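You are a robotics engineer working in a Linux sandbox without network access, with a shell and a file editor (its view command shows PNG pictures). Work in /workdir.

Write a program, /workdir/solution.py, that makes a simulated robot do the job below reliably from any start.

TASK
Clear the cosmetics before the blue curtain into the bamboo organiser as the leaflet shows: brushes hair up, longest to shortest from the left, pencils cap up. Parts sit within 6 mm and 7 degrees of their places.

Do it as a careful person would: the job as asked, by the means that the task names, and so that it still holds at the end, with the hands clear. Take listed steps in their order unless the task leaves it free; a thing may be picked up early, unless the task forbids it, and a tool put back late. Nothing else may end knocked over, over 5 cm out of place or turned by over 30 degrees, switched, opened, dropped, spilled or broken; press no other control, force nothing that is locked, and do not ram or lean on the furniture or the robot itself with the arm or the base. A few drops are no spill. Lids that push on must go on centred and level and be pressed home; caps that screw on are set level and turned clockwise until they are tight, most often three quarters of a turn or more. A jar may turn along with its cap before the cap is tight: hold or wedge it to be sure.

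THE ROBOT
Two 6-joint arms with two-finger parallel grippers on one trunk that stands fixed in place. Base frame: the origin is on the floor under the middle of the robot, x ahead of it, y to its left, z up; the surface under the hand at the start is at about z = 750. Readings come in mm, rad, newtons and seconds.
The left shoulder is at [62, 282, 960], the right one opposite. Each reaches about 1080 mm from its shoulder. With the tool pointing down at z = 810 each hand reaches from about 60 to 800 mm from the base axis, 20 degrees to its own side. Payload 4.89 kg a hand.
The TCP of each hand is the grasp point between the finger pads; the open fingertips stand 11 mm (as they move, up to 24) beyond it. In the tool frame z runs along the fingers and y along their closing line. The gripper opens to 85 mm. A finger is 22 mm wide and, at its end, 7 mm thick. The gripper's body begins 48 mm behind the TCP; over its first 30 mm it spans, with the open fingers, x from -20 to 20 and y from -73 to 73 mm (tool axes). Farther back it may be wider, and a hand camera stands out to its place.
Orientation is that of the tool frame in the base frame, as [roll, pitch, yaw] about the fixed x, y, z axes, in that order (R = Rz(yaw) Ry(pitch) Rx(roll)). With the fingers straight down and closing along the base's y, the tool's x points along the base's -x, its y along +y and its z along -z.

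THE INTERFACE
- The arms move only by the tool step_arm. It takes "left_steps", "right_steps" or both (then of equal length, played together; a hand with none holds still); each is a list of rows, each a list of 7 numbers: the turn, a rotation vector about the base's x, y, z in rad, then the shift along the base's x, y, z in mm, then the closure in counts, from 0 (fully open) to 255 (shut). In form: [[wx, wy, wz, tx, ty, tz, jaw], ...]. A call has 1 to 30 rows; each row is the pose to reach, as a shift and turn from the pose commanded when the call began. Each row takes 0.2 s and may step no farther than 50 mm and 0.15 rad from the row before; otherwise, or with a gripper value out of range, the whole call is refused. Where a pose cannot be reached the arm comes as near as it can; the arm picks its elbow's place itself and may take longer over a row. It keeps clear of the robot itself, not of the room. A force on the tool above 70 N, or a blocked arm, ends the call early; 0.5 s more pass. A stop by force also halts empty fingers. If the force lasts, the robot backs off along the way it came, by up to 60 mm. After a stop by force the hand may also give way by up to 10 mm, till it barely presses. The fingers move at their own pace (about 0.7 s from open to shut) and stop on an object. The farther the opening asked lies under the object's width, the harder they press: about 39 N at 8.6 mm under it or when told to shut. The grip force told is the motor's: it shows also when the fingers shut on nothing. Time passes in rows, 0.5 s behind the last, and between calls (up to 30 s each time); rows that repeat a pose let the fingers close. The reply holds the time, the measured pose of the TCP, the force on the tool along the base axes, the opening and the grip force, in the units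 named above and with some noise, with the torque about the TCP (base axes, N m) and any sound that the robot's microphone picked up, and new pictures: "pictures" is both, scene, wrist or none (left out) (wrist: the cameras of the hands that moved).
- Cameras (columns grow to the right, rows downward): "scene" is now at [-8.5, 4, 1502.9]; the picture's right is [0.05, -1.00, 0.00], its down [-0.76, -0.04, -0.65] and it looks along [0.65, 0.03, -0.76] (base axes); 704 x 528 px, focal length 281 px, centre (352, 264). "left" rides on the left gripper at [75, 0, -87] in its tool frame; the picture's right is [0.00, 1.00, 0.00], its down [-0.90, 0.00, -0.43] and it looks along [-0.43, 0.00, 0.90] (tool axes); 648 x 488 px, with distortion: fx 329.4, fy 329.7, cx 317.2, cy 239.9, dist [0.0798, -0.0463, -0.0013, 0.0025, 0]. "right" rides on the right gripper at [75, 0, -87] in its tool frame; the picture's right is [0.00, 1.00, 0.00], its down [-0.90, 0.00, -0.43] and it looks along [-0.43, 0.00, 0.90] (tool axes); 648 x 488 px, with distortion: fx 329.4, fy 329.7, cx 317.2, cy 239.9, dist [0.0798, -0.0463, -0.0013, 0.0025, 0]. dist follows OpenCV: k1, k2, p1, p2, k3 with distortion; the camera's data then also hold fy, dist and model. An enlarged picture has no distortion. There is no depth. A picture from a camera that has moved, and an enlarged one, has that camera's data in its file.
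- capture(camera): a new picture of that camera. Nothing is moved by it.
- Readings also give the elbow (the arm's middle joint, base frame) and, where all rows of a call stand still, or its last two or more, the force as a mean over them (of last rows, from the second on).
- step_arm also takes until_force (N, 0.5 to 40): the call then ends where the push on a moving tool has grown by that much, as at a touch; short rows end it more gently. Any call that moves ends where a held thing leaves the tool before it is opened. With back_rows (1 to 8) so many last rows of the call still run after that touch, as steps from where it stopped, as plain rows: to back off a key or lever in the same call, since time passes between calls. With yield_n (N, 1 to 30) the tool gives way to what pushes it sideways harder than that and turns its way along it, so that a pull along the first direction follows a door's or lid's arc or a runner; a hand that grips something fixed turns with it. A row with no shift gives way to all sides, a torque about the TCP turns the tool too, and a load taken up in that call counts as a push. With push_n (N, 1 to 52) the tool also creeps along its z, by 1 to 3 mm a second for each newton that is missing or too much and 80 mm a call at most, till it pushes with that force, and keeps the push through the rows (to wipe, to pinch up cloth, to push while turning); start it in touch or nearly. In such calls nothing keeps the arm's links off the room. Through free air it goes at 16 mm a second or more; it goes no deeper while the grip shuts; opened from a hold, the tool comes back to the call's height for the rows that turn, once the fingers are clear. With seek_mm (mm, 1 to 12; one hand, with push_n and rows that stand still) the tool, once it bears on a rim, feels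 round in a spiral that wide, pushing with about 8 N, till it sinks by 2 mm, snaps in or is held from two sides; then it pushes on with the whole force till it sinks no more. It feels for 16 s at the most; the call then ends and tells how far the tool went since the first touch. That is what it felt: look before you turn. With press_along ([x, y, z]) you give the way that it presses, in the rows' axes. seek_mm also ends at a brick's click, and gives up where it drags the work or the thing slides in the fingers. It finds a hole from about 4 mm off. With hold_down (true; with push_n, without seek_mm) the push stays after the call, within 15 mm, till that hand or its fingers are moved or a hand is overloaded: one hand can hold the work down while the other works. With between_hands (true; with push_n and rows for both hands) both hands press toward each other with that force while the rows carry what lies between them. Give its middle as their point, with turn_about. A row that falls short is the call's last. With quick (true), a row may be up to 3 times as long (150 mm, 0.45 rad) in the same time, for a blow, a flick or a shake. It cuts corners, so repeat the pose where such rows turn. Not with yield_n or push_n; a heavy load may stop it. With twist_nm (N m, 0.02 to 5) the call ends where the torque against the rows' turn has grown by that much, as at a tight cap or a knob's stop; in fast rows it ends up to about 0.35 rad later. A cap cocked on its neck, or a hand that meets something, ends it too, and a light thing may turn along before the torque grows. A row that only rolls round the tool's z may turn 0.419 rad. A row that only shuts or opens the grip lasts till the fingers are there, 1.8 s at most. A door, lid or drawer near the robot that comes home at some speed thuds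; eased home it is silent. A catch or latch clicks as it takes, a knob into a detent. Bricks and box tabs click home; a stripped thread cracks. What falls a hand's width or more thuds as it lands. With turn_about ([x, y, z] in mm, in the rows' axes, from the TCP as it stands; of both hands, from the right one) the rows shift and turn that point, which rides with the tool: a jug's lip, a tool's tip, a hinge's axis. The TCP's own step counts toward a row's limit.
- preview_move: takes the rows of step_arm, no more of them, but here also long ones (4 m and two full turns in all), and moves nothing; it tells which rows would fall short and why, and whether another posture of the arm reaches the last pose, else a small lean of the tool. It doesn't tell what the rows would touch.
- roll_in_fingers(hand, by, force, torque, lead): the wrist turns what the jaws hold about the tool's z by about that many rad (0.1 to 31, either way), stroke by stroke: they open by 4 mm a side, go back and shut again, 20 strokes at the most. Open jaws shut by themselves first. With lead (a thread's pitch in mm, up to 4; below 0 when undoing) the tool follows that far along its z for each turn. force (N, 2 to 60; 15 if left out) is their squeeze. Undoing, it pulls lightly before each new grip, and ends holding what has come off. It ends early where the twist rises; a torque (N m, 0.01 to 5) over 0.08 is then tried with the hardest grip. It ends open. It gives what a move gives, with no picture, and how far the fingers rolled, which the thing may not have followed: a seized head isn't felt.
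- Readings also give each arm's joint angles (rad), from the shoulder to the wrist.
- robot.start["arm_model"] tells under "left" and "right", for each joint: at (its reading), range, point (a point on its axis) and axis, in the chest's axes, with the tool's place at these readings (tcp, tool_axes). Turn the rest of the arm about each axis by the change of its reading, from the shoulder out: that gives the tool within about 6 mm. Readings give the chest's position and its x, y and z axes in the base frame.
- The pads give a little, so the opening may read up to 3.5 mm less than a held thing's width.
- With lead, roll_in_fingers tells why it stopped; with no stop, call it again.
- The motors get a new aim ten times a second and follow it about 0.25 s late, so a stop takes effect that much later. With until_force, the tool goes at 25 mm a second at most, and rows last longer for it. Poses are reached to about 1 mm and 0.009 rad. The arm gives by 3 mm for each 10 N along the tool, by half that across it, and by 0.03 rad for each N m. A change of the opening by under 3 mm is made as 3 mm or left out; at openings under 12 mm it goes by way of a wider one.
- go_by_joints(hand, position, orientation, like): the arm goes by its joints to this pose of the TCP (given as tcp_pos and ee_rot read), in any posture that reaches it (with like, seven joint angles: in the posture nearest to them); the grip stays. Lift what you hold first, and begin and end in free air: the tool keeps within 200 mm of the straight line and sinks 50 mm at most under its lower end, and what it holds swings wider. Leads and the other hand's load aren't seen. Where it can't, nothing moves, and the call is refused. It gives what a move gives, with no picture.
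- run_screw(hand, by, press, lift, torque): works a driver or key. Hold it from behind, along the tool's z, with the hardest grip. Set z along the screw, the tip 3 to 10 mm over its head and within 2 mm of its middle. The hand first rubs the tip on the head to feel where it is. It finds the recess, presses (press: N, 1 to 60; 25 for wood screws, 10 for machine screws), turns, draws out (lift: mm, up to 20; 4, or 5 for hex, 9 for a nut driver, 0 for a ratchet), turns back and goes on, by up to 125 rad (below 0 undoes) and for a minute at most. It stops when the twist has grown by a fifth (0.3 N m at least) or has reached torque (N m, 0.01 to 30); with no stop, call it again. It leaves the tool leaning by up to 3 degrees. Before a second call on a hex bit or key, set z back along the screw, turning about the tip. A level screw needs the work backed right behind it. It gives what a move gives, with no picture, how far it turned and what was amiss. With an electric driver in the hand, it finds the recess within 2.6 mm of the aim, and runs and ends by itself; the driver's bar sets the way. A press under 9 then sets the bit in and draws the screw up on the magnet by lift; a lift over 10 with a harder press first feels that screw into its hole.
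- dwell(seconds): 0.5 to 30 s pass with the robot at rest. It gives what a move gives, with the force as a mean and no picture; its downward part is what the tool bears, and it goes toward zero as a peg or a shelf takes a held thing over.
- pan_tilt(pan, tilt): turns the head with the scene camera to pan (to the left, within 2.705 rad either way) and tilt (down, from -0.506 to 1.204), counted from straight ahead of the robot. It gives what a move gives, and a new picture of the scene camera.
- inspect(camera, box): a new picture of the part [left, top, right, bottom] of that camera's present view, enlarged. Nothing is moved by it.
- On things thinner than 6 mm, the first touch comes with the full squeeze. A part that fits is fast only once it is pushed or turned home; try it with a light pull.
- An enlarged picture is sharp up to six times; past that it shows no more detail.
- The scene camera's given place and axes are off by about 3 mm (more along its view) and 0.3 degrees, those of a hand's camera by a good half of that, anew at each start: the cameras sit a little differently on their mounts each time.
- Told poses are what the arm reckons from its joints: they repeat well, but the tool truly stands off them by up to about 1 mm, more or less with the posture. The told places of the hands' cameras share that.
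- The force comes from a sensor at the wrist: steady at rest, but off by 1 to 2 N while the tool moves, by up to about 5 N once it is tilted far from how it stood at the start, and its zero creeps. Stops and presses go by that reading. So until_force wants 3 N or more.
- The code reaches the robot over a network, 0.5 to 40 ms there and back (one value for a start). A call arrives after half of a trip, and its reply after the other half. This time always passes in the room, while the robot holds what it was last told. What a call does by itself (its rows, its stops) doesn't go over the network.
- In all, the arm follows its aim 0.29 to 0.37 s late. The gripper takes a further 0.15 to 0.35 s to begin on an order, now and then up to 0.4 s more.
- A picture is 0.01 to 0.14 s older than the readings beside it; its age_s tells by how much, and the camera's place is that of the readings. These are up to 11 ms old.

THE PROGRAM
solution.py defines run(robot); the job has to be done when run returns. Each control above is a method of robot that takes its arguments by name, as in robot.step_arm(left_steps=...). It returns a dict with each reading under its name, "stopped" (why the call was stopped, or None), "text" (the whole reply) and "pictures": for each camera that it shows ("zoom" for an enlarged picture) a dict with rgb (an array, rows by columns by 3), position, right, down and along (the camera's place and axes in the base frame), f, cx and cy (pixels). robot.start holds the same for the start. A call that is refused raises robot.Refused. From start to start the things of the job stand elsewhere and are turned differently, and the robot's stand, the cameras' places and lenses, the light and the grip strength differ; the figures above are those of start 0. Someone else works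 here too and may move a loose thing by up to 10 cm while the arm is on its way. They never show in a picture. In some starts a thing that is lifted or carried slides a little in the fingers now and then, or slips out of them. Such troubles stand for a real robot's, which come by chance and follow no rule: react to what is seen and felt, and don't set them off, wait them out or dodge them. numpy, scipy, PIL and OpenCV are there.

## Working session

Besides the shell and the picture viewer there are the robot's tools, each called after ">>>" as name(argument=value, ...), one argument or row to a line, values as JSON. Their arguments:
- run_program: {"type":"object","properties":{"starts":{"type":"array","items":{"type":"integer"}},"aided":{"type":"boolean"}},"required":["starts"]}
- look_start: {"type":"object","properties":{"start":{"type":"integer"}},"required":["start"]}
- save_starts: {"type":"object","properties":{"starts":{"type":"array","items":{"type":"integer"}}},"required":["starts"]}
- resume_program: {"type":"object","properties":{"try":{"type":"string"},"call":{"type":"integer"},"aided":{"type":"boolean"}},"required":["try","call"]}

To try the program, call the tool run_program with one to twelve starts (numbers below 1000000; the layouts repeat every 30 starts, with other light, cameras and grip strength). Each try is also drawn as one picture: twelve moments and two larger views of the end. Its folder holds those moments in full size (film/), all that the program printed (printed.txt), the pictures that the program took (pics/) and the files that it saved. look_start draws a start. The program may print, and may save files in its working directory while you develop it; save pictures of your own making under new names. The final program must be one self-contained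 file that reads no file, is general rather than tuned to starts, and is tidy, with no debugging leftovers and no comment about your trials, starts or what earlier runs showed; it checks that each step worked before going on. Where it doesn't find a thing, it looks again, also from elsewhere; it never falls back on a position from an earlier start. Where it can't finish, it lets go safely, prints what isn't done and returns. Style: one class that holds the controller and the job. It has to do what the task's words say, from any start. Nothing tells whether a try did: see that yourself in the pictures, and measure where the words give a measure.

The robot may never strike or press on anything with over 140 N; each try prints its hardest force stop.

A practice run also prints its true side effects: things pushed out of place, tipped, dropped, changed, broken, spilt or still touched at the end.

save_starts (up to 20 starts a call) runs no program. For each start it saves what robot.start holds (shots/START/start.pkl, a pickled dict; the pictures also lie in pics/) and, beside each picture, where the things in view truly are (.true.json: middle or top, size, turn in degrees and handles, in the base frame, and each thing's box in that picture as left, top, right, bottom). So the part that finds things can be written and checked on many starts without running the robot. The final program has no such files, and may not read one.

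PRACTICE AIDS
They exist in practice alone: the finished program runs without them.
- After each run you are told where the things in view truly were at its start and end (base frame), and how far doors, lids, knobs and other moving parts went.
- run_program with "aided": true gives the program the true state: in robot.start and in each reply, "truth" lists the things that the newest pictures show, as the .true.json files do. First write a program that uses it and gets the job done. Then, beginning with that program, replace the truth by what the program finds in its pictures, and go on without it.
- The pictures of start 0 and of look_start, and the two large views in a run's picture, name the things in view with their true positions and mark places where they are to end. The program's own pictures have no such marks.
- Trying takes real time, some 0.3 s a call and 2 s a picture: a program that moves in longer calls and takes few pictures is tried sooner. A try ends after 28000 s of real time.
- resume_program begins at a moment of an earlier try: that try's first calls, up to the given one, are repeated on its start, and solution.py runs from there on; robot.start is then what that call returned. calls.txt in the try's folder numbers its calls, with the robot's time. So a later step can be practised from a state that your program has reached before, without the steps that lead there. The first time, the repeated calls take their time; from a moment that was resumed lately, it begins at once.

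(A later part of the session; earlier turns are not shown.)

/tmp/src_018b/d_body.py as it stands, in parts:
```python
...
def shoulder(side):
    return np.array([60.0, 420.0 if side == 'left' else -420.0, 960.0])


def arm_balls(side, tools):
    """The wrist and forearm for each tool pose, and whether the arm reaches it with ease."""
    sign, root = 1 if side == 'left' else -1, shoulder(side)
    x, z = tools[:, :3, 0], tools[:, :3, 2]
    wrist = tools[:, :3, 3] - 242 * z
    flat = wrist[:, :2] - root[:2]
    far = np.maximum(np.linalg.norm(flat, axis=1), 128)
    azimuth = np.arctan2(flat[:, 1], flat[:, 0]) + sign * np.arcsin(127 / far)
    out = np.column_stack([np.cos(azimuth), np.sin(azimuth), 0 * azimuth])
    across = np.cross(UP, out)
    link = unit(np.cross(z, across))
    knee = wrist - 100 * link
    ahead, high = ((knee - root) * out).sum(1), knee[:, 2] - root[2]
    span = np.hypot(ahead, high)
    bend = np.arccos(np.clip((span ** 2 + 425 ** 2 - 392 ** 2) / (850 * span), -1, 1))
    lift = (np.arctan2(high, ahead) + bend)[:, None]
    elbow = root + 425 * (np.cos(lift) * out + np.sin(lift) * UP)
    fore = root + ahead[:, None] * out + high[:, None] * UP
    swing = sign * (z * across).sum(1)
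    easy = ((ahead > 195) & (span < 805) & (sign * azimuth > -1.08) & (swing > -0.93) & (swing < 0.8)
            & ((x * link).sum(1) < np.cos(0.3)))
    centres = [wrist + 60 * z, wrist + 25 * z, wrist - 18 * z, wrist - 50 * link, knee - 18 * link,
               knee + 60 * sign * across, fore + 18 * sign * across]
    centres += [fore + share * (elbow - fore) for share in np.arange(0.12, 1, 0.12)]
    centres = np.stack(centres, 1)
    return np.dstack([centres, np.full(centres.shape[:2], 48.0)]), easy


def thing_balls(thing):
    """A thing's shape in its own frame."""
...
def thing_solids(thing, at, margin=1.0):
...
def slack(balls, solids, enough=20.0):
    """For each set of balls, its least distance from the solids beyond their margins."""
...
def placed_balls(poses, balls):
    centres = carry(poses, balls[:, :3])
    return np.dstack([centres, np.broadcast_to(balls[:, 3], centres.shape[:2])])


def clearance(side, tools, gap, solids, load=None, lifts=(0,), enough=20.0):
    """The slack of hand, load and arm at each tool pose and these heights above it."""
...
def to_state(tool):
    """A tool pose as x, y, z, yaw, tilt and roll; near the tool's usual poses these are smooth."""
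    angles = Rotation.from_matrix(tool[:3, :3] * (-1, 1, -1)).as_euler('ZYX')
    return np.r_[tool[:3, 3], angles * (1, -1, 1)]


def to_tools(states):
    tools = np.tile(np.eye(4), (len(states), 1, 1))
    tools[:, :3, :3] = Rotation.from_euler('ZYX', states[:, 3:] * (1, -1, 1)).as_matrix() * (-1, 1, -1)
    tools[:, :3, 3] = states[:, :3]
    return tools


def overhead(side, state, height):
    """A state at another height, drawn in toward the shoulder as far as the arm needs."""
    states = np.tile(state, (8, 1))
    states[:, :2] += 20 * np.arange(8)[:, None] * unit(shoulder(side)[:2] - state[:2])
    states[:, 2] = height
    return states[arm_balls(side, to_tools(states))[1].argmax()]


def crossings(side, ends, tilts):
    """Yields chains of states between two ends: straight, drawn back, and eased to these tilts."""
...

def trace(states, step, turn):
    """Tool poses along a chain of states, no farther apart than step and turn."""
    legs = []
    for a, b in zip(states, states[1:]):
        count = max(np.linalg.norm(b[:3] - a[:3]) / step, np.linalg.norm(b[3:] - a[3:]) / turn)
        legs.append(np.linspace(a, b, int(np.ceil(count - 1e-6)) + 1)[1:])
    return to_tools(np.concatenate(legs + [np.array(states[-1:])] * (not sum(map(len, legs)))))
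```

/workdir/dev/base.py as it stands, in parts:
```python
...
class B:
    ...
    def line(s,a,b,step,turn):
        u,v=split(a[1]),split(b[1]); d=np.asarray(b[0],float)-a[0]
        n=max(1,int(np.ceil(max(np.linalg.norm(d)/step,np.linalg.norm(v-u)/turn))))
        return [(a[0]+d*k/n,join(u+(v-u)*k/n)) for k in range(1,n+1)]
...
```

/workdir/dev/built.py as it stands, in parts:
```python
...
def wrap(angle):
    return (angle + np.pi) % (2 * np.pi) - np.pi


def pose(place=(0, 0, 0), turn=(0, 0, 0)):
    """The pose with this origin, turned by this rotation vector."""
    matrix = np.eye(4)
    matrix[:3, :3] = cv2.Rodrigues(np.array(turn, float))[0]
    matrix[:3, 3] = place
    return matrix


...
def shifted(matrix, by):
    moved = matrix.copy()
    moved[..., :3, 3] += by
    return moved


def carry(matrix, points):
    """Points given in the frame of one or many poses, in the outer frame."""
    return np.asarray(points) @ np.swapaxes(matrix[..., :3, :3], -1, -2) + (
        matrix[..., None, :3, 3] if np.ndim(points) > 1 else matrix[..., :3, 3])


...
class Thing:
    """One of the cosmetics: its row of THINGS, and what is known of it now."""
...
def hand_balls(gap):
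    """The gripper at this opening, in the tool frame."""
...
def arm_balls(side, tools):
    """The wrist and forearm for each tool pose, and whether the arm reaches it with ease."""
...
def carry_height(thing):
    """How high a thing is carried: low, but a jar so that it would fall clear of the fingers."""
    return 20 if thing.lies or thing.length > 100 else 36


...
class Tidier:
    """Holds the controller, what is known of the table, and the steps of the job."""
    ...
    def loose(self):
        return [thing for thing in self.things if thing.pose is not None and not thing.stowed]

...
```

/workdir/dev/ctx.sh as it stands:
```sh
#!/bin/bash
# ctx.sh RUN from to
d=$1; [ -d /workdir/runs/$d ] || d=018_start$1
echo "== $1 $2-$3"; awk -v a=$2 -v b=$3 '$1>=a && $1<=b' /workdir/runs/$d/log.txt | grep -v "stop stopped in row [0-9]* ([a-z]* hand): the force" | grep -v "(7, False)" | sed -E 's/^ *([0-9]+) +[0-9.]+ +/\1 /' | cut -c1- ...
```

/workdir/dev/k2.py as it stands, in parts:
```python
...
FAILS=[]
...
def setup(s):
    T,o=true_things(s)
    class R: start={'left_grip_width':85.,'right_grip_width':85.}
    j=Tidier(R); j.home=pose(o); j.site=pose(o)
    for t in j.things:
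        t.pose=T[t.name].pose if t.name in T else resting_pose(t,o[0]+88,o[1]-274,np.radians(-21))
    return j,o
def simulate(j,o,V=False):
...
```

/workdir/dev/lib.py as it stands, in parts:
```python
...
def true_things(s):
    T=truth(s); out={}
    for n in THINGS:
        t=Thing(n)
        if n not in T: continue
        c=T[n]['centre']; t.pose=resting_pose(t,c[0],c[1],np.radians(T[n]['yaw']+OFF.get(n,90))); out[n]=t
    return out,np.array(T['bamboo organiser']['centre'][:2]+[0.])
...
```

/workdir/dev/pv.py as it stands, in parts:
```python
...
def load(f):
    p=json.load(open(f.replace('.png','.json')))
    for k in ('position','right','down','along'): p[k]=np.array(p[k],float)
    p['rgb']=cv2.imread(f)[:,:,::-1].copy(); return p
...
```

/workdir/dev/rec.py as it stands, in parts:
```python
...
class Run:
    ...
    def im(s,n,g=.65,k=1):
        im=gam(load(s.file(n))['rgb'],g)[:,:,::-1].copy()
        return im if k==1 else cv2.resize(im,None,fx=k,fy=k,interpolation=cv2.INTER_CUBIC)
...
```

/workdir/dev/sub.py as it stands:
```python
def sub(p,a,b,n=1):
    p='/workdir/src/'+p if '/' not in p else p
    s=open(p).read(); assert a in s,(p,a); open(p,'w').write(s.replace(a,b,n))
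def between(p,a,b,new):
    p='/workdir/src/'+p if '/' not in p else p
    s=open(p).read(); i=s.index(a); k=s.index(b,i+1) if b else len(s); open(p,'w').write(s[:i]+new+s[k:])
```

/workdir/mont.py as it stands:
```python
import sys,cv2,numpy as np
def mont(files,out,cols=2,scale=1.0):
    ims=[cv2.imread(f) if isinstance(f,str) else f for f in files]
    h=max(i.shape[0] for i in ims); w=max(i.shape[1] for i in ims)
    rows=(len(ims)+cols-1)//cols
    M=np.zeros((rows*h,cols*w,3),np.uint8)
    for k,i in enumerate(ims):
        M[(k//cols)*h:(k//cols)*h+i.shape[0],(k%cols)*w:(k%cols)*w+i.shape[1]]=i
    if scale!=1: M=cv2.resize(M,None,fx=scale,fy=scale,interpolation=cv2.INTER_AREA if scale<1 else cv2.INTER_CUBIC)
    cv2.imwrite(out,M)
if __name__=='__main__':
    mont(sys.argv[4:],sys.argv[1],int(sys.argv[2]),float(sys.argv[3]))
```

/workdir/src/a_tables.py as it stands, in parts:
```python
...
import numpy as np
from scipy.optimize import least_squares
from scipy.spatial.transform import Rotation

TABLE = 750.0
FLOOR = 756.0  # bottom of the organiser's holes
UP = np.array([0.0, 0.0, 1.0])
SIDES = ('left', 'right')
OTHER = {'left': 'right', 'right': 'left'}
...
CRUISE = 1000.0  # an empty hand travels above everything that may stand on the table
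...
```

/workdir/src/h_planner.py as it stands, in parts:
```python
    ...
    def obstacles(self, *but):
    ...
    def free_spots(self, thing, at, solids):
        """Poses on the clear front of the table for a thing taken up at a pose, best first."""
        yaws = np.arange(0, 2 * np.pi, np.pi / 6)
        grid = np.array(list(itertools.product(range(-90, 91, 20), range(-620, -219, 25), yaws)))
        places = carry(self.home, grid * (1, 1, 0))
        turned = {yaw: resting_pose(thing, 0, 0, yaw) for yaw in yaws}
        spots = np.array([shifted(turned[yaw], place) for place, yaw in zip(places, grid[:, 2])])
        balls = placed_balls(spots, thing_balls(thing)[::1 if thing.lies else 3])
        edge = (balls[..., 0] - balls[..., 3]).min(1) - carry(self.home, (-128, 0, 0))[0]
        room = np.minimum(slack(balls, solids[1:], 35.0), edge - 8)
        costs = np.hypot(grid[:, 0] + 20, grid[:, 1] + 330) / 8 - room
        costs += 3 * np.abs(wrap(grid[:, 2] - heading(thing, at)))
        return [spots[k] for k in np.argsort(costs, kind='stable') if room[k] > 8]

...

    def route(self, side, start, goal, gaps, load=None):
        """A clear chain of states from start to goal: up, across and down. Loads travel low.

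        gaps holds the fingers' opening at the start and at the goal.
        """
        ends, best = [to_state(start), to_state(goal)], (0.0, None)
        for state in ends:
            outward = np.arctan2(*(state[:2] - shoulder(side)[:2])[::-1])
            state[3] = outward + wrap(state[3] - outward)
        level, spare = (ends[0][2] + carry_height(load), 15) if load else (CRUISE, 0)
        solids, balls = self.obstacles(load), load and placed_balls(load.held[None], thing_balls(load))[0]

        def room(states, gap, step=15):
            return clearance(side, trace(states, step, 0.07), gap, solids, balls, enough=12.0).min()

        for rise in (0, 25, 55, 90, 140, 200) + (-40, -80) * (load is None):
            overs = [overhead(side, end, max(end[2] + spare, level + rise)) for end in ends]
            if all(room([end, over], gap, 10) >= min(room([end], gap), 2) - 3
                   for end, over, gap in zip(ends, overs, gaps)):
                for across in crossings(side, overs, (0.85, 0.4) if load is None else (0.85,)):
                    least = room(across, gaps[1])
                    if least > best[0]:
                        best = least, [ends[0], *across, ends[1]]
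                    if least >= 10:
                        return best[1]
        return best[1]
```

```bash
cd /workdir/dev && export OMP_NUM_THREADS=1 OPENBLAS_NUM_THREADS=1; cat > t1.py <<'E'
from rec import *
np.set_printoptions(suppress=True,precision=1,linewidth=150)
S=pickle.load(open('/workdir/shots/4/start.pkl','rb'))
m=S['arm_model']['right']; 
R=Run('019_start64')
P=R.pics[154]; q=P['readings']['right_joint angles']
T=np.eye(4)
for k in range(7):
    p=np.array(m['point'][k],float); a=np.array(m['axis'][k],float)
    print(k,carry(T,p)+S['chest position'],np.round(T[:3,:3]@a,2).tolist())
    T=T@pose(p,a*(q[k]-m['at'][k]))@pose(-p)
print(carry(T,m['tcp'])+S['chest position'])
for n in (154,167,170,183):
  if n in R.pics:
    for x in R.pics[n]['truth']:
      if 'toner' in x['name'] or 'lotion' in x['name']: print(n,x)
mont([R.im(154),R.im(167)],'/workdir/pics/a.png',2)
E
python3 t1.py; dev=1; ../dev/ctx.sh 019_start64 177 200 170 | grep -i "plan\|grasp\|feel"
```

```text
0 [  59.9 -420.1  960.2] [0.0, 0.0, 1.0]
1 [  77.9 -283.3  960.2] [0.13, 0.99, 0.0]
2 [  77.9 -283.3  960.2] [0.0, 0.0, 0.0]
3 [ 291.3 -443.6 1315.9] [0.13, 0.99, 0.0]
4 [ 576.3 -481.1 1049.2] [-0.13, -0.99, -0.0]
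5 [ 592.8 -355.2 1049.2] [-0.95, 0.13, -0.29]
6 [ 715.5 -378.5  982.7] [0.28, -0.11, -0.95]
[ 754.8 -393.9  847.2]
154 {'name': 'toner bottle', 'centre': [570.0, -468.0, 827.0], 'size': [49.0, 49.0, 154.0], 'yaw': -139.0, 'tilt': 0, 'foot_top_z': [750.0, 904.0]}
154 {'name': 'lotion pump bottle', 'centre': [743.0, -480.0, 822.0], 'size': [50.0, 50.0, 144.0], 'yaw': -71.0, 'tilt': 0, 'foot_top_z': [750.0, 894.0]}
167 {'name': 'toner bottle', 'centre': [570.0, -467.0, 827.0], 'size': [49.0, 49.0, 154.0], 'yaw': -139.0, 'tilt': 0, 'foot_top_z': [750.0, 904.0]}
167 {'name': 'lotion pump bottle', 'centre': [743.0, -480.0, 822.0], 'size': [50.0, 50.0, 144.0], 'yaw': -71.0, 'tilt': 0, 'foot_top_z': [750.0, 894.0]}
170 {'name': 'toner bottle', 'centre': [570.0, -467.0, 827.0], 'size': [49.0, 49.0, 154.0], 'yaw': -139.0, 'tilt': 0, 'foot_top_z': [750.0, 904.0]}
170 {'name': 'lotion pump bottle', 'centre': [743.0, -480.0, 822.0], 'size': [50.0, 50.0, 144.0], 'yaw': -71.0, 'tilt': 0, 'foot_top_z': [750.0, 894.0]}
183 {'name': 'toner bottle', 'centre': [570.0, -467.0, 827.0], 'size': [49.0, 49.0, 154.0], 'yaw': -139.0, 'tilt': 0, 'foot_top_z': [750.0, 904.0]}
183 {'name': 'lotion pump bottle', 'centre': [743.0, -480.0, 822.0], 'size': [50.0, 50.0, 144.0], 'yaw': -71.0, 'tilt': 0, 'foot_top_z': [750.0, 894.0]}
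177 GRASP blush brush False w 18.0 24.8
184 PLAN blush brush -> ('face powder jar', 'right', 'room 6.4 gap 75', array([ 725. , -316.5,  787. ,   29.8,    0. ,   -0. ]), array([ 641.7, -180.5,  773.2])) 0.6s
190 feel (4.5, 4.0) False left to go [-0.2  1.  -0.5] F [0.  0.2 0.3]
191 GRASP face powder jar True w 18.0 61.7
194 feel (2.5, 4.0) False left to go [-0.7 -0.1  0.1] F [-0.2 -0.1 -0.8]
195 feel (0.8,) True left to go [ 0.1 -0.1  4.6] F [0.2 0.  0.6]
198 PLAN blush brush -> ('blush brush', 'right', 'room 8.0 gap 25', array([ 724.3, -382.2,  774.9,  -20.5,   -0. ,    0. ]), array([ 541.7, -130.5,  757. ])) 0.2s
```

```bash
cd /workdir/dev && cat k2.py lib.py sub.py; cat q1.py
```

```text
from lib import *
import time
import pickle
FAILS=[]
_r=Tidier.route
def route(s,side,a,b,load=None,gap=None):
    g=s.readings[side+'_grip_width']
    o=_r(s,side,a,b,(g,gap or g),load); return o
Tidier.route=route
def setup(s):
    T,o=true_things(s)
    class R: start={'left_grip_width':85.,'right_grip_width':85.}
    j=Tidier(R); j.home=pose(o); j.site=pose(o)
    for t in j.things:
        t.pose=T[t.name].pose if t.name in T else resting_pose(t,o[0]+88,o[1]-274,np.radians(-21))
    return j,o
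def simulate(j,o,V=False):
    log=[]; t0=time.time(); worst=0; n=0
    home={h:tool_pose(PARKED[h],0) for h in SIDES}; cur=dict(home)
    for t in j.things:
        for k in range(9):
            t1=time.time(); m=j.next_move(t); worst=max(worst,time.time()-t1)
            if not m: log.append(f'!!{t.name}'); t.pose=j.seat(t); t.stowed=True; break
            th,g,spot=m[:3]; held=np.linalg.inv(g.tool)@th.pose; sol=j.obstacles(th); load=placed_balls(held[None],thing_balls(th))[0]
            tag=''; oth=OTHER[g.side]; n+=1
            if cur[oth] is not home[oth]:
                if j.route(oth,cur[oth],home[oth]) is None: tag+='(NOPARK)'
                cur[oth]=home[oth]
            ab=shifted(g.tool,look_height(th)*UP)
            if j.route(g.side,cur[g.side],ab,gap=85 if clearance(g.side,ab,85,j.obstacles())[0]>3 else g.gap) is None: tag+='(NOWAY)'
            j.readings[g.side+'_grip_width']=girth(th)
            if spot is None:
                end,room=j.seating(th,held,sol); goal=shifted(end,(th.depth+18)*UP)
            else: end=spot@np.linalg.inv(held); goal=shifted(end,20*UP)
            th.held=held; r=j.route(g.side,g.tool,goal,th); th.held=None
            if r is None: tag+='(NOCARRY)'
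            nm=''.join(w[:4] for w in th.name.split()[:2]); j.readings[g.side+'_grip_width']=opening(th,True)
            cur[g.side]=shifted(end,60*UP) if spot is not None else end@pose((0,0,-35-(girth(th)/2 if th.length>70 else 15)))
            if spot is None:
                if V or tag or g.room<2: log.append(f'{nm}:{g.room:.0f}{tag}'+(f'[{to_state(g.tool)[3]:.1f},{to_state(g.tool)[4]:.1f}>{to_state(end)[3]:.1f} z{r[1][2] if r else 0:.0f}]' if V else ''))
                th.pose=end@held; th.stowed=True; break
            if V or tag or g.room<2 or th is not t: log.append(f'{"*" if th is not t else ""}{nm}~{g.side[0]}{g.room:.0f}{tag}'+(f'{(middle(th,spot)-o)[:2].round()}' if V else ''))
            th.pose=spot
        else: log.append('LOOP'); t.pose=j.seat(t); t.stowed=True
    return f'{time.time()-t0:.0f}s/{worst:.0f} n{n} '+' '.join(log)
def one(s):
    j,o=setup(s); FAILS.clear(); r=f'{s} {o[:2]} '+simulate(j,o,len(sys.argv)>1); pickle.dump((o,FAILS),open(f'/workdir/dev/routes/{s}.pkl','wb')); return r
if __name__=='__main__':
    from multiprocessing import Pool
    for r in Pool(2).imap(one,[int(a) for a in sys.argv[1:]] or range(30)): print(r,flush=True)
import glob, json, os, sys
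import numpy as np, cv2
sys.path+=['/workdir','/workdir/dev']
_src=''.join(open(f).read() for f in sorted(glob.glob('/workdir/src/*.py')))
open('/workdir/dev/built.py','w').write(_src)
from built import *
from pv import load, truth, OFF, gam
from mont import mont
np.set_printoptions(suppress=True,linewidth=170,precision=2)
def true_things(s):
    T=truth(s); out={}
    for n in THINGS:
        t=Thing(n)
        if n not in T: continue
        c=T[n]['centre']; t.pose=resting_pose(t,c[0],c[1],np.radians(T[n]['yaw']+OFF.get(n,90))); out[n]=t
    return out,np.array(T['bamboo organiser']['centre'][:2]+[0.])
def draw(im,view,t,at=None,col=(0,255,255),k=1):
    at=t.pose if at is None else at
    P,V=outline(t,carry(np.linalg.inv(at),view.eye))
    for u,v in project(view,carry(at,P)):
        if abs(u)<5000 and abs(v)<5000: cv2.circle(im,(int((u+.5)*k),int((v+.5)*k)),0,col,-1)
CAM=np.eye(4); CAM[:3,:3]=np.column_stack([[0,1,0],unit(np.array([-.9,0,-.43])),unit(np.array([-.43,0,.9]))]); CAM[:3,3]=(75,0,-87)
def tool_of(p):
    M=np.eye(4); M[:3,:3]=np.column_stack([p['right'],p['down'],p['along']]); M[:3,3]=p['position']; return M@np.linalg.inv(CAM)
def shots(run):
    """[(camera, plain or None, [zooms])] in order"""
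    out=[]
    for f in sorted(glob.glob(run+'/pics/*.png'))[3:]:
        k=f.split('_')[-1][:-4]
        if k=='zoom' and json.load(open(f[:-3]+'json'))['position'][2]>1400:
            if out[-1][0]!='scene': out.append(('scene',None,[]))
        if k=='zoom': out[-1][2].append(f)
        else: out.append((k,f,[]))
    return out
def hview(f,mount=np.zeros(6),gap=85):
    p=load(f); v=remounted(make_view(p),mount)
    if p['position'][2]<1400: hide_hand(v,tool_of(p),gap)
    return v
def sub(p,a,b,n=1):
    p='/workdir/src/'+p if '/' not in p else p
    s=open(p).read(); assert a in s,(p,a); open(p,'w').write(s.replace(a,b,n))
def between(p,a,b,new):
    p='/workdir/src/'+p if '/' not in p else p
    s=open(p).read(); i=s.index(a); k=s.index(b,i+1) if b else len(s); open(p,'w').write(s[:i]+new+s[k:])
from rec import *
R=Run(sys.argv[1]); o=np.array(truth(int(R.dir.split('start')[1])%30)['bamboo organiser']['centre'][:2])
for name,spec in THINGS.items():
    last=None; out=[]
    for n,r in R.pics.items():
        x=R.true(n,name)
        if x and r['things'][name][2]:
            k=(tuple(np.round(x['centre'][:2]-o-spec['hole'][:2],1).tolist()),x['centre'][2],x['tilt'],x['yaw'])
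            if k!=last: out.append(f'{n}:{k}'); last=k
    if out: print(name,*out)
```

```bash
cd /workdir && cp -r src /tmp/src_019b && cd dev && cat > e1.py <<'E'
from sub import *
sub('a_tables.py','''from scipy.optimize import least_squares
''','''from scipy.optimize import least_squares
from scipy.sparse import coo_matrix, csgraph
from scipy.spatial import cKDTree
''')
sub('a_tables.py','''FLOOR = 756.0  # bottom of the organiser's holes
''','''FLOOR = 756.0  # bottom of the organiser's holes
EDGE = -128.0  # x of the table's front edge, from the organiser's middle
''')
sub('d_body.py','''    centres = [wrist + 60 * z, wrist + 25 * z, wrist - 18 * z, wrist - 50 * link, knee - 18 * link,
               knee + 60 * sign * across, fore + 18 * sign * across]
    centres += [fore + share * (elbow - fore) for share in np.arange(0.12, 1, 0.12)]
    centres = np.stack(centres, 1)
    return np.dstack([centres, np.full(centres.shape[:2], 48.0)]), easy
''','''    centres = [wrist + 60 * z, wrist + 25 * z, wrist - 18 * z, wrist - 50 * link, knee - 18 * link,
               knee + 60 * sign * across]
    centres += [fore + share * (elbow - fore) for share in np.arange(0, 1, 0.12)]
    radii = [48] * 5 + [56, 76, 62] + [52] * 7
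    return np.dstack([np.stack(centres, 1), np.tile(radii, (len(tools), 1))]), easy
''')
sub('d_body.py','''def trace(states, step, turn):''','''def safest_way(ends, lifts, risk_of):
    """The chain of states along which the risk adds up least, between two ends lifted so far.

    Places on a lattice are searched; height and turn change mostly toward the far end.
    """
    low, high = np.sort(ends[:, :2], 0) + [[-100], [100]]
    lattice = itertools.product(*map(np.arange, low, high, (20, 20)), range(0, 151, 30))
    nodes = np.concatenate([np.column_stack([ends[:, :2], lifts]), list(lattice)])
    gone, left = (np.linalg.norm(nodes[:, :2] - end[:2], axis=1) + 1e-3 for end in ends)
    shares = np.r_[0, 1, (gone / (gone + left))[2:] ** 2]
    states = ends[0] + shares[:, None] * (ends[1] - ends[0])
    states[:, :3] = nodes + states[:, 2:3] * UP
    risks = risk_of(to_tools(states)) + nodes[:, 2] / 30
    a, b = cKDTree(nodes * (1, 1, 2 / 3)).query_pairs(46, output_type='ndarray').T
    lengths = 1 + np.linalg.norm((states[a] - states[b]) * np.repeat((1, 100), 3), axis=1)
    graph = coo_matrix((lengths * (risks[a] + risks[b]), (a, b)), (len(nodes),) * 2)
    onward, chain = csgraph.dijkstra(graph, False, 1, return_predecessors=True)[1], [0]
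    while chain[-1] != 1:
        chain.append(onward[chain[-1]])
    way = states[chain]
    way[1:-1] = (way[:-2] + 4 * way[1:-1] + way[2:]) / 6
    return way


def trace(states, step, turn):''')
between('h_planner.py','    def route(self',None,'''    def low_route(self, side, ends, gap, load):
        """A clear chain of states on which a load keeps low and above the bare table, or None."""
        solids, balls = self.obstacles(load), placed_balls(load.held[None], thing_balls(load))[0]

        def risk(tools):
            shadow = placed_balls(tools, balls[::3])
            risks = 1 + 10 * ((self.home[0, 3] + EDGE + 60 - shadow[..., 0].mean(1)) / 60).clip(0)
            for height in 12, 48:  # of what it would fall on
                shadow[..., 2] = TABLE + height
                risks += 3 * (1 - slack(shadow, solids[1:], 15.0).clip(0) / 15)
            return risks + 50 * np.exp(-clearance(side, tools, gap, solids, balls).clip(-20) / 4)

        lowest, lifts = ends + np.outer((carry_height(load), 15), np.eye(6)[2]), []
        for end in lowest:
            rooms = clearance(side, [shifted(to_tools(end[None])[0], lift * UP) for lift in range(0, 150, 10)],
                              gap, solids, balls)
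            lifts.append(10 * np.argmax(rooms > 5))
        way = safest_way(lowest, lifts, risk)
        if clearance(side, trace(way, 10, 0.05), gap, solids, balls).min() > 3:
            return [ends[0], *way, ends[1]]
        return None

    def high_route(self, side, ends, gaps, load):
        """A clear chain of states that leads up, across and down, or None."""
        level, spare = (ends[0][2] + carry_height(load), 15) if load else (CRUISE, 0)
        solids, balls = self.obstacles(load), load and placed_balls(load.held[None], thing_balls(load))[0]
        best = 0.0, None

        def room(states, gap, step=15):
            return clearance(side, trace(states, step, 0.07), gap, solids, balls, enough=12.0).min()

        for rise in (0, 25, 55, 90, 140, 200) + (-40, -80) * (load is None):
            overs = [overhead(side, end, max(end[2] + spare, level + rise)) for end in ends]
            if all(room([end, over], gap, 10) >= min(room([end], gap), 2) - 3
                   for end, over, gap in zip(ends, overs, gaps)):
                for across in crossings(side, overs, (0.85, 0.4) if load is None else (0.85,)):
                    least = room(across, gaps[1])
                    if least > best[0]:
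                        best = least, [ends[0], *across, ends[1]]
                    if least >= 10:
                        return best[1]
        return best[1]

    def route(self, side, start, goal, gaps, load=None):
        """A clear chain of states between two poses; gaps holds the fingers' opening at both."""
        ends = np.array([to_state(start), to_state(goal)])
        outward = np.arctan2(*(ends[:, :2] - shoulder(side)[:2]).T[::-1])
        ends[:, 3] = outward + wrap(ends[:, 3] - outward)
        return (load and self.low_route(side, ends, gaps[0], load)) or self.high_route(side, ends, gaps, load)
''')
sub('h_planner.py',"carry(self.home, (-128, 0, 0))[0]","self.home[0, 3] - EDGE")
# statistics in the offline sim
sub('/workdir/dev/k2.py',"Tidier.route=route\n","""Tidier.route=route
_l=Tidier.low_route
def low(s,side,ends,gap,load):
    t0=time.time(); o=_l(s,side,ends,gap,load); dt=time.time()-t0
    if o is None: FAILS.append(dict(name=load.name,ok=False,dt=dt)); return o
    T=trace(o[1:-1],10,.05); B=placed_balls(T@load.held,thing_balls(load)); sol=s.obstacles(load)
    sh=B.copy(); sh[...,2]=TABLE+48; loose=[p for t in s.loose() if t is not load for p in thing_solids(t,t.pose)]
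    FAILS.append(dict(name=load.name,ok=True,dt=dt,way=B[...,:3].mean(1),over=(slack(sh,loose)<0).sum()*10 if loose else 0,edge=B[...,0].mean(1).min()-s.home[0,3]-EDGE,top=(B[...,2]-B[...,3]).min(1).max()-TABLE,
       room=clearance(side,T,gap,sol,placed_balls(load.held[None],thing_balls(load))[0]).min()))
    return o
Tidier.low_route=low
""")
sub('/workdir/dev/k2.py',"pickle.dump((o,FAILS)","r+=' | nolane '+str([f['name'] for f in FAILS if not f['ok']])+' over '+str([(f['name'][:10],int(f['over'])) for f in FAILS if f['ok'] and f['over']])+' edge %.0f dt %.1f'%(min(f['edge'] for f in FAILS if f['ok']),np.mean([f['dt'] for f in FAILS])); pickle.dump((o,FAILS)")
E
python3 e1.py && export OMP_NUM_THREADS=1 OPENBLAS_NUM_THREADS=1 && time python3 k2.py 12 4 | cut -c1-900
```

```text
12 [562. 365.] 9s/0 n23 powdbrus:3[-1.0,-0.4>0.0 z827] eyelbrus:8[2.5,-0.5>0.2 z797] eyebbrus~l8[ -10. -445.] eyebbrus:8[0.5,-0.5>0.2 z797] blusbrus~r7[ -10. -420.] blusbrus:8[0.0,-0.5>0.5 z797] lipbrus~l7[ -10. -420.] lipbrus:8[0.0,-0.5>0.5 z797] eyesbrus~l8[  10. -245.] eyesbrus:8[-0.5,-0.5>0.2 z797] lipbalm~l8[ -30. -295.] lipbalm:7[-0.5,-0.7>-0.0 z797] eyelpen:8[2.9,-0.5>0.0 z797] eyebpenc~l8[ -30. -320.] eyebpenc:8[3.1,-0.5>0.0 z797] lipline:8[0.0,-0.5>1.6 z797] tonebott:8[-0.2,1.0>0.9 z869] lotipump~l8[ -30. -320.] lotipump:8[-1.0,1.0>0.5 z861] facecrea:8[-0.9,-0.0>0.2 z846] cleabalm:8[0.5,0.0>-0.5 z822] facepowd:8[0.0,-0.0>0.7 z823] founbott:8[0.1,0.0>-0.0 z828] | nolane [] over [('face cream', 30)] edge 66 dt 0.2
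4 [612. 265.] 10s/1 n25 powdbrus~l8[ -50. -420.] powdbrus:8[-1.0,-0.5>0.0 z797] eyelbrus~l8[ -50. -420.] eyelbrus:8[2.1,-0.5>-0.0 z797] eyebbrus~l8[ -10. -445.] eyebbrus:8[-0.5,-0.4>0.2 z797] blusbrus~r3[ -10. -420.] blusbrus:8[0.0,-0.5>0.5 z797] lipbrus~l8[ -10. -420.] lipbrus:7[0.0,-0.5>0.5 z797] eyesbrus~l8[  10. -270.] eyesbrus:8[-0.5,-0.5>0.2 z797] lipbalm:8[-0.5,-0.5>-0.0 z797] eyelpen~l8[ -30. -320.] eyelpen:8[3.1,-0.5>0.0 z797] eyebpenc~l8[ -30. -320.] eyebpenc:8[3.1,-0.5>0.0 z797] lipline:8[0.1,-0.4>1.6 z797] tonebott:8[-0.3,1.0>0.9 z869] lotipump~r8[ -30. -320.] lotipump:8[-0.5,1.0>0.5 z861] facecrea:7[-0.9,0.2>0.2 z846] cleabalm:7[-1.0,0.2>-0.7 z822] facepowd:8[-0.3,0.5>0.7 z827] founbott:8[0.1,0.0>-0.0 z828] | nolane ['lotion pump bottle'] over [('face cream', 30)] edge 57 dt 0.2
real	0m10.226s
user	0m17.818s
sys	0m1.186s
```

```bash
cd /workdir/dev && export OMP_NUM_THREADS=1 OPENBLAS_NUM_THREADS=1 && time python3 k2.py | cut -c1-330; cat > k3.py <<'E'
from lib import *
import pickle
ims=[]
for s in map(int,sys.argv[1:]):
    o,F=pickle.load(open(f'/workdir/dev/routes/{s}.pkl','rb')); T,_=true_things(s)
    im=np.full((420+200,1150,3),255,np.uint8); px=lambda p:(int(220-(p[1]-o[1])),int(230-(p[0]-o[0])))
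    cv2.line(im,px(o+(-128,200,0)),px(o+(-128,-900,0)),(0,0,0)); cv2.rectangle(im,px(o+(-100,-170,0)),px(o+(100,170,0)),(0,120,200))
    for t in T.values():
        for b in placed_balls(t.pose[None],thing_balls(t))[0]: cv2.circle(im,px(b),int(b[3]),(200,200,200),-1)
    for k,f in enumerate(F):
        if f['ok'] and not Thing(f['name']).lies or f['ok'] and k%4==0:
            c=tuple(int(v) for v in np.random.RandomState(k).randint(0,200,3))
            cv2.polylines(im,[np.array([px(p) for p in f['way']])],False,c,2)
            cv2.polylines(im,[np.array([(px(p)[0],int(610-(p[2]-750))) for p in f['way']])],False,c,1)
    ims.append(im)
mont(ims,'/workdir/pics/a.png',1)
E
python3 k3.py 12 15
```

```text
0 [562. 365.] 9s/0 n24  | nolane [] over [('face cream', 30)] edge 58 dt 0.2
1 [662. 315.] 10s/1 n26 *lotipump~l8 | nolane ['lotion pump bottle'] over [('powder bru', 110)] edge 46 dt 0.1
2 [712. 265.] 11s/1 n30  | nolane [] over [('eyeliner b', 210), ('eyebrow br', 60), ('lotion pum', 130)] edge 57 dt 0.1
3 [651. 418.] 9s/0 n25  | nolane ['lip brush', 'lotion pump bottle'] over [('face cream', 30)] edge 60 dt 0.2
4 [612. 265.] 10s/1 n25  | nolane ['lotion pump bottle'] over [('face cream', 30)] edge 57 dt 0.2
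5 [662. 315.] 11s/1 n26  | nolane ['lotion pump bottle'] over [('face cream', 30)] edge 58 dt 0.2
6 [712. 415.] 9s/2 n24  | nolane ['lotion pump bottle'] over [('face cream', 30)] edge 69 dt 0.2
7 [612. 365.] 10s/0 n25  | nolane [] over [('face cream', 10)] edge 44 dt 0.2
8 [612. 365.] 9s/0 n22  | nolane ['eyebrow brush'] over [('face cream', 30)] edge 70 dt 0.2
9 [662. 465.] 8s/0 n24  | nolane [] over [] edge 64 dt 0.2
10 [662. 365.] 10s/1 n26  | nolane ['powder brush'] over [] edge 44 dt 0.2
11 [612. 315.] 10s/1 n27  | nolane ['lotion pump bottle'] over [('face cream', 20)] edge 38 dt 0.1
12 [562. 365.] 9s/0 n23  | nolane [] over [('face cream', 30)] edge 66 dt 0.2
13 [512. 315.] 11s/2 n24  | nolane ['lotion pump bottle'] over [('face cream', 30)] edge 64 dt 0.2
14 [612. 315.] 9s/0 n25  | nolane ['lotion pump bottle'] over [('face cream', 30)] edge 61 dt 0.2
15 [563. 417.] 11s/1 n23  | nolane ['lip brush', 'lotion pump bottle'] over [] edge 54 dt 0.2
16 [657. 417.] 8s/0 n22 *lotipump~l8 | nolane ['lotion pump bottle'] over [('face cream', 10)] edge 62 dt 0.2
17 [662. 465.] 8s/0 n24  | nolane [] over [('face cream', 30)] edge 60 dt 0.2
18 [562. 265.] 11s/1 n27  | nolane [] over [('eyebrow br', 110), ('lip balm', 110), ('lotion pum', 130)] edge 44 dt 0.1
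19 [712. 365.] 9s/0 n25  | nolane ['lotion pump bottle'] over [('face cream', 30)] edge 58 dt 0.1
20 [562. 365.] 9s/0 n22  | nolane ['lip brush'] over [('face cream', 30)] edge 63 dt 0.2
21 [662. 365.] 10s/1 n25 *lotipump~r8 | nolane ['eyebrow brush', 'lip balm', 'toner bottle'] over [] edge 58 dt 0.2
22 [562. 315.] 10s/1 n25  | nolane ['blush brush', 'eyebrow pencil', 'lotion pump bottle'] over [('eyeliner b', 100), ('lip balm', 110), ('eyeliner p', 80)] edge 52 dt 0.1
23 [662. 365.] 8s/0 n23  | nolane [] over [('face cream', 30)] edge 57 dt 0.2
24 [512. 265.] 12s/1 n25 *facepowd~l8 | nolane [] over [('blush brus', 90), ('lip brush', 80), ('eyeliner p', 90), ('eyebrow pe', 30), ('face cream', 30), ('cleansing ', 60)] edge 20 dt 0.2
25 [512. 415.] 10s/1 n24  | nolane ['eyeliner pen', 'eyebrow pencil', 'lotion pump bottle'] over [('blush brus', 120), ('face cream', 30)] edge 60 dt 0.2
26 [712. 315.] 9s/0 n27  | nolane [] over [('face cream', 30)] edge 58 dt 0.1
27 [512. 415.] 10s/1 n23  | nolane ['eyeliner pen', 'eyebrow pencil'] over [] edge 58 dt 0.2
28 [712. 315.] 11s/0 n27  | nolane ['eyeliner pen'] over [('powder bru', 30), ('lip balm', 100), ('eyebrow pe', 110)] edge 57 dt 0.2
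29 [612. 315.] 11s/1 n27  | nolane ['lotion pump bottle'] over [] edge 58 dt 0.2
real	2m26.839s
user	4m35.272s
sys	0m10.303s
```

View /workdir/pics/a.png

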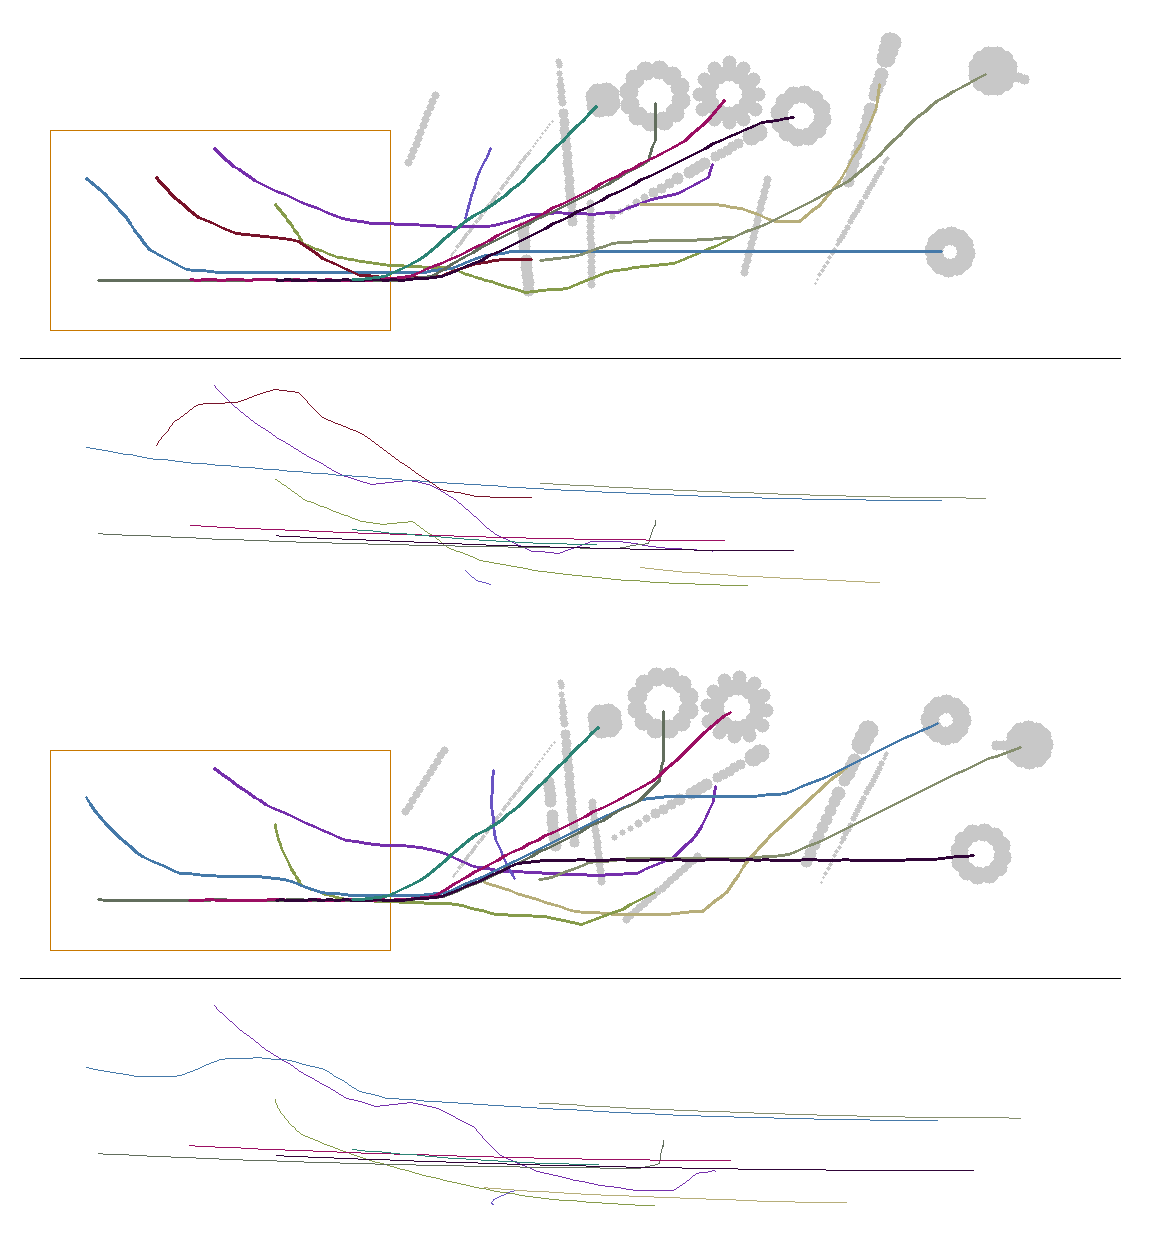

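```bash
cd /workdir/dev && export OMP_NUM_THREADS=1 OPENBLAS_NUM_THREADS=1 && cat > k4.py <<'E'
import k2
from k2 import *
import built
want=sys.argv[2]; s=int(sys.argv[1]); sys.argv=sys.argv[:1]
_w=built.safest_way; LAST={}
def w(*a):
    LAST['way']=_w(*a); LAST['a']=a; return LAST['way']
built.safest_way=w
_l=Tidier.low_route
def low(j,side,ends,gap,load):
    o=_l(j,side,ends,gap,load)
    if want in load.name:
        print('lifts',LAST['a'][1],o is not None)
        sol=j.obstacles(load); names=['room%d'%k for k in range(7)]+['tier']*4+[t.name for t in j.things if t.pose is not None and t is not load for _ in thing_solids(t,t.pose)]
        for st in LAST['way']:
            T=to_tools(st[None]); arm,easy=arm_balls(side,T); hb=hand_balls(gap); lb=placed_balls(load.held[None],thing_balls(load))[0]
            B=np.concatenate([placed_balls(T,np.concatenate([hb,lb])),arm],1)[0]
            D=np.array([slack(B[:,None],[x],50.) for x in sol]); a,b=np.unravel_index(D.argmin(),D.shape)
            print(st-np.r_[j.home[:2,3],0,0,0,0],easy[0],'%.1f'%D.min(),names[a],hb[b] if b<len(hb) else 'load' if b<len(hb)+len(lb) else 'arm%d'%(b-len(hb)-len(lb)))
    return o
Tidier.low_route=low
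j,o=setup(s); simulate(j,o)
E
python3 k4.py 4 lotion | tail -18; python3 k4.py 27 'eyeliner pen' | tail -14;  python3 k4.py 20 'lip brush' | tail -14
```

```text
[ -10.99 -365.    872.7    -1.08    1.05   -0.  ] False 31.7 room0 load
[ -27.66 -329.98  874.99   -1.29    1.05   -0.  ] True 34.0 room0 load
[ -30.99 -314.89  875.99   -1.38    1.05   -0.  ] True 35.0 room0 load
lifts [np.int64(0), np.int64(0)] True
[ -34.51 -317.4   860.99   -0.52    1.05    0.  ] True 20.0 room0 load
[ -34.51 -280.73  861.57   -0.51    1.05    0.  ] True 20.6 room0 load
[ -37.84 -254.06  862.5    -0.49    1.05    0.  ] True 21.5 room0 load
[ -51.17 -217.4   869.6    -0.45    1.05    0.  ] True 28.5 tier load
[ -54.51 -177.4   892.73   -0.39    1.05    0.  ] True 28.9 tier load
[ -54.51 -137.4   896.73   -0.31    1.05    0.  ] True 30.0 tier load
[-54.51 -97.4  881.48  -0.22   1.05   0.  ] True 21.0 tier load
[-54.51 -57.4  881.68  -0.11   1.05  -0.  ] True 21.2 tier load
[-54.51 -17.4  886.81  -0.01   1.05  -0.  ] True 25.9 tier load
[-51.17  19.27 891.38   0.08   1.05  -0.  ] True 24.2 tier load
[-31.17  42.6  896.44   0.18   1.05  -0.  ] True 16.1 tier load
[  2.16  59.27 903.37   0.31   1.05  -0.  ] True 20.9 tier load
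[ 25.83  62.4  908.6    0.42   1.05  -0.  ] True 11.0 toner bottle [-8.79 29.79 18.79  2.6 ]
[ 47.49  61.4  913.99   0.52   1.05  -0.  ] True 5.5 toner bottle [-6.75 33.75 11.75  5.  ]
[ -75.79 -531.63  797.21   -3.56   -0.5     0.  ] True 20.0 room0 load
[ -75.79 -491.63  798.2    -3.52   -0.49    0.  ] True 20.0 room0 load
[ -75.79 -451.63  800.43   -3.43   -0.45    0.  ] True 19.9 room0 load
[ -75.79 -414.97  803.66   -3.31   -0.4     0.  ] True 19.9 room0 load
[ -75.79 -388.3   806.84   -3.18   -0.36    0.  ] True 16.8 lip liner load
[ -75.79 -351.63  812.32   -2.97   -0.27    0.  ] True 20.3 room0 load
[ -72.46 -311.63  819.64   -2.68   -0.16    0.  ] True 21.1 room0 load
[ -55.79 -271.63  828.98   -2.32   -0.02    0.  ] True 22.9 room0 load
[ -39.13 -231.63  845.     -1.89    0.14    0.  ] True 23.1 tier load
[ -35.79 -191.63  871.74   -1.43    0.32    0.  ] True 32.3 tier load
[ -32.46 -154.97  868.63   -0.96    0.5     0.  ] True 25.0 tier load
[ -15.79 -128.3   874.8    -0.52    0.67    0.  ] True 18.0 tier load
[  1.18 -94.11 889.66   0.06   0.89   0.  ] False 16.6 tier load
[  6.07 -66.51 901.57   0.52   1.07   0.  ] True 25.5 tier load
[ -49.27 -493.69  797.98   -0.16    0.      0.  ] True 18.6 eyeliner pen [-8.79 -8.29 21.99  2.6 ]
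[ -45.94 -453.69  799.55   -0.      0.      0.  ] True 24.6 room0 load
[ -45.94 -413.69  801.5     0.2     0.      0.  ] True 26.5 room0 load
[ -45.94 -373.69  803.8     0.43    0.      0.  ] True 17.3 lip balm load
[ -45.94 -332.74  806.55    0.71    0.      0.  ] True 29.1 lip balm load
[ -45.94 -287.96  809.9     1.05    0.      0.  ] True 34.9 room0 load
lifts [np.int64(0), np.int64(0)] False
[ -41.25 -279.85  797.21    1.05   -0.5     0.  ] True 19.9 room0 load
[  -4.59 -259.85  806.46    1.01   -0.4     0.  ] True 21.7 room0 load
[  18.75 -236.52  822.26    0.96   -0.23    0.  ] True 13.9 tier load
[  35.41 -203.18  849.92    0.86    0.07    0.  ] True 21.2 tier load
[  42.08 -176.52  877.71    0.76    0.37    0.  ] True 20.4 tier load
[  55.03 -145.18  921.6     0.6     0.84    0.  ] True 9.7 tier load
[  56.46 -131.86  942.12    0.52    1.07    0.  ] True 15.1 blush brush load
```

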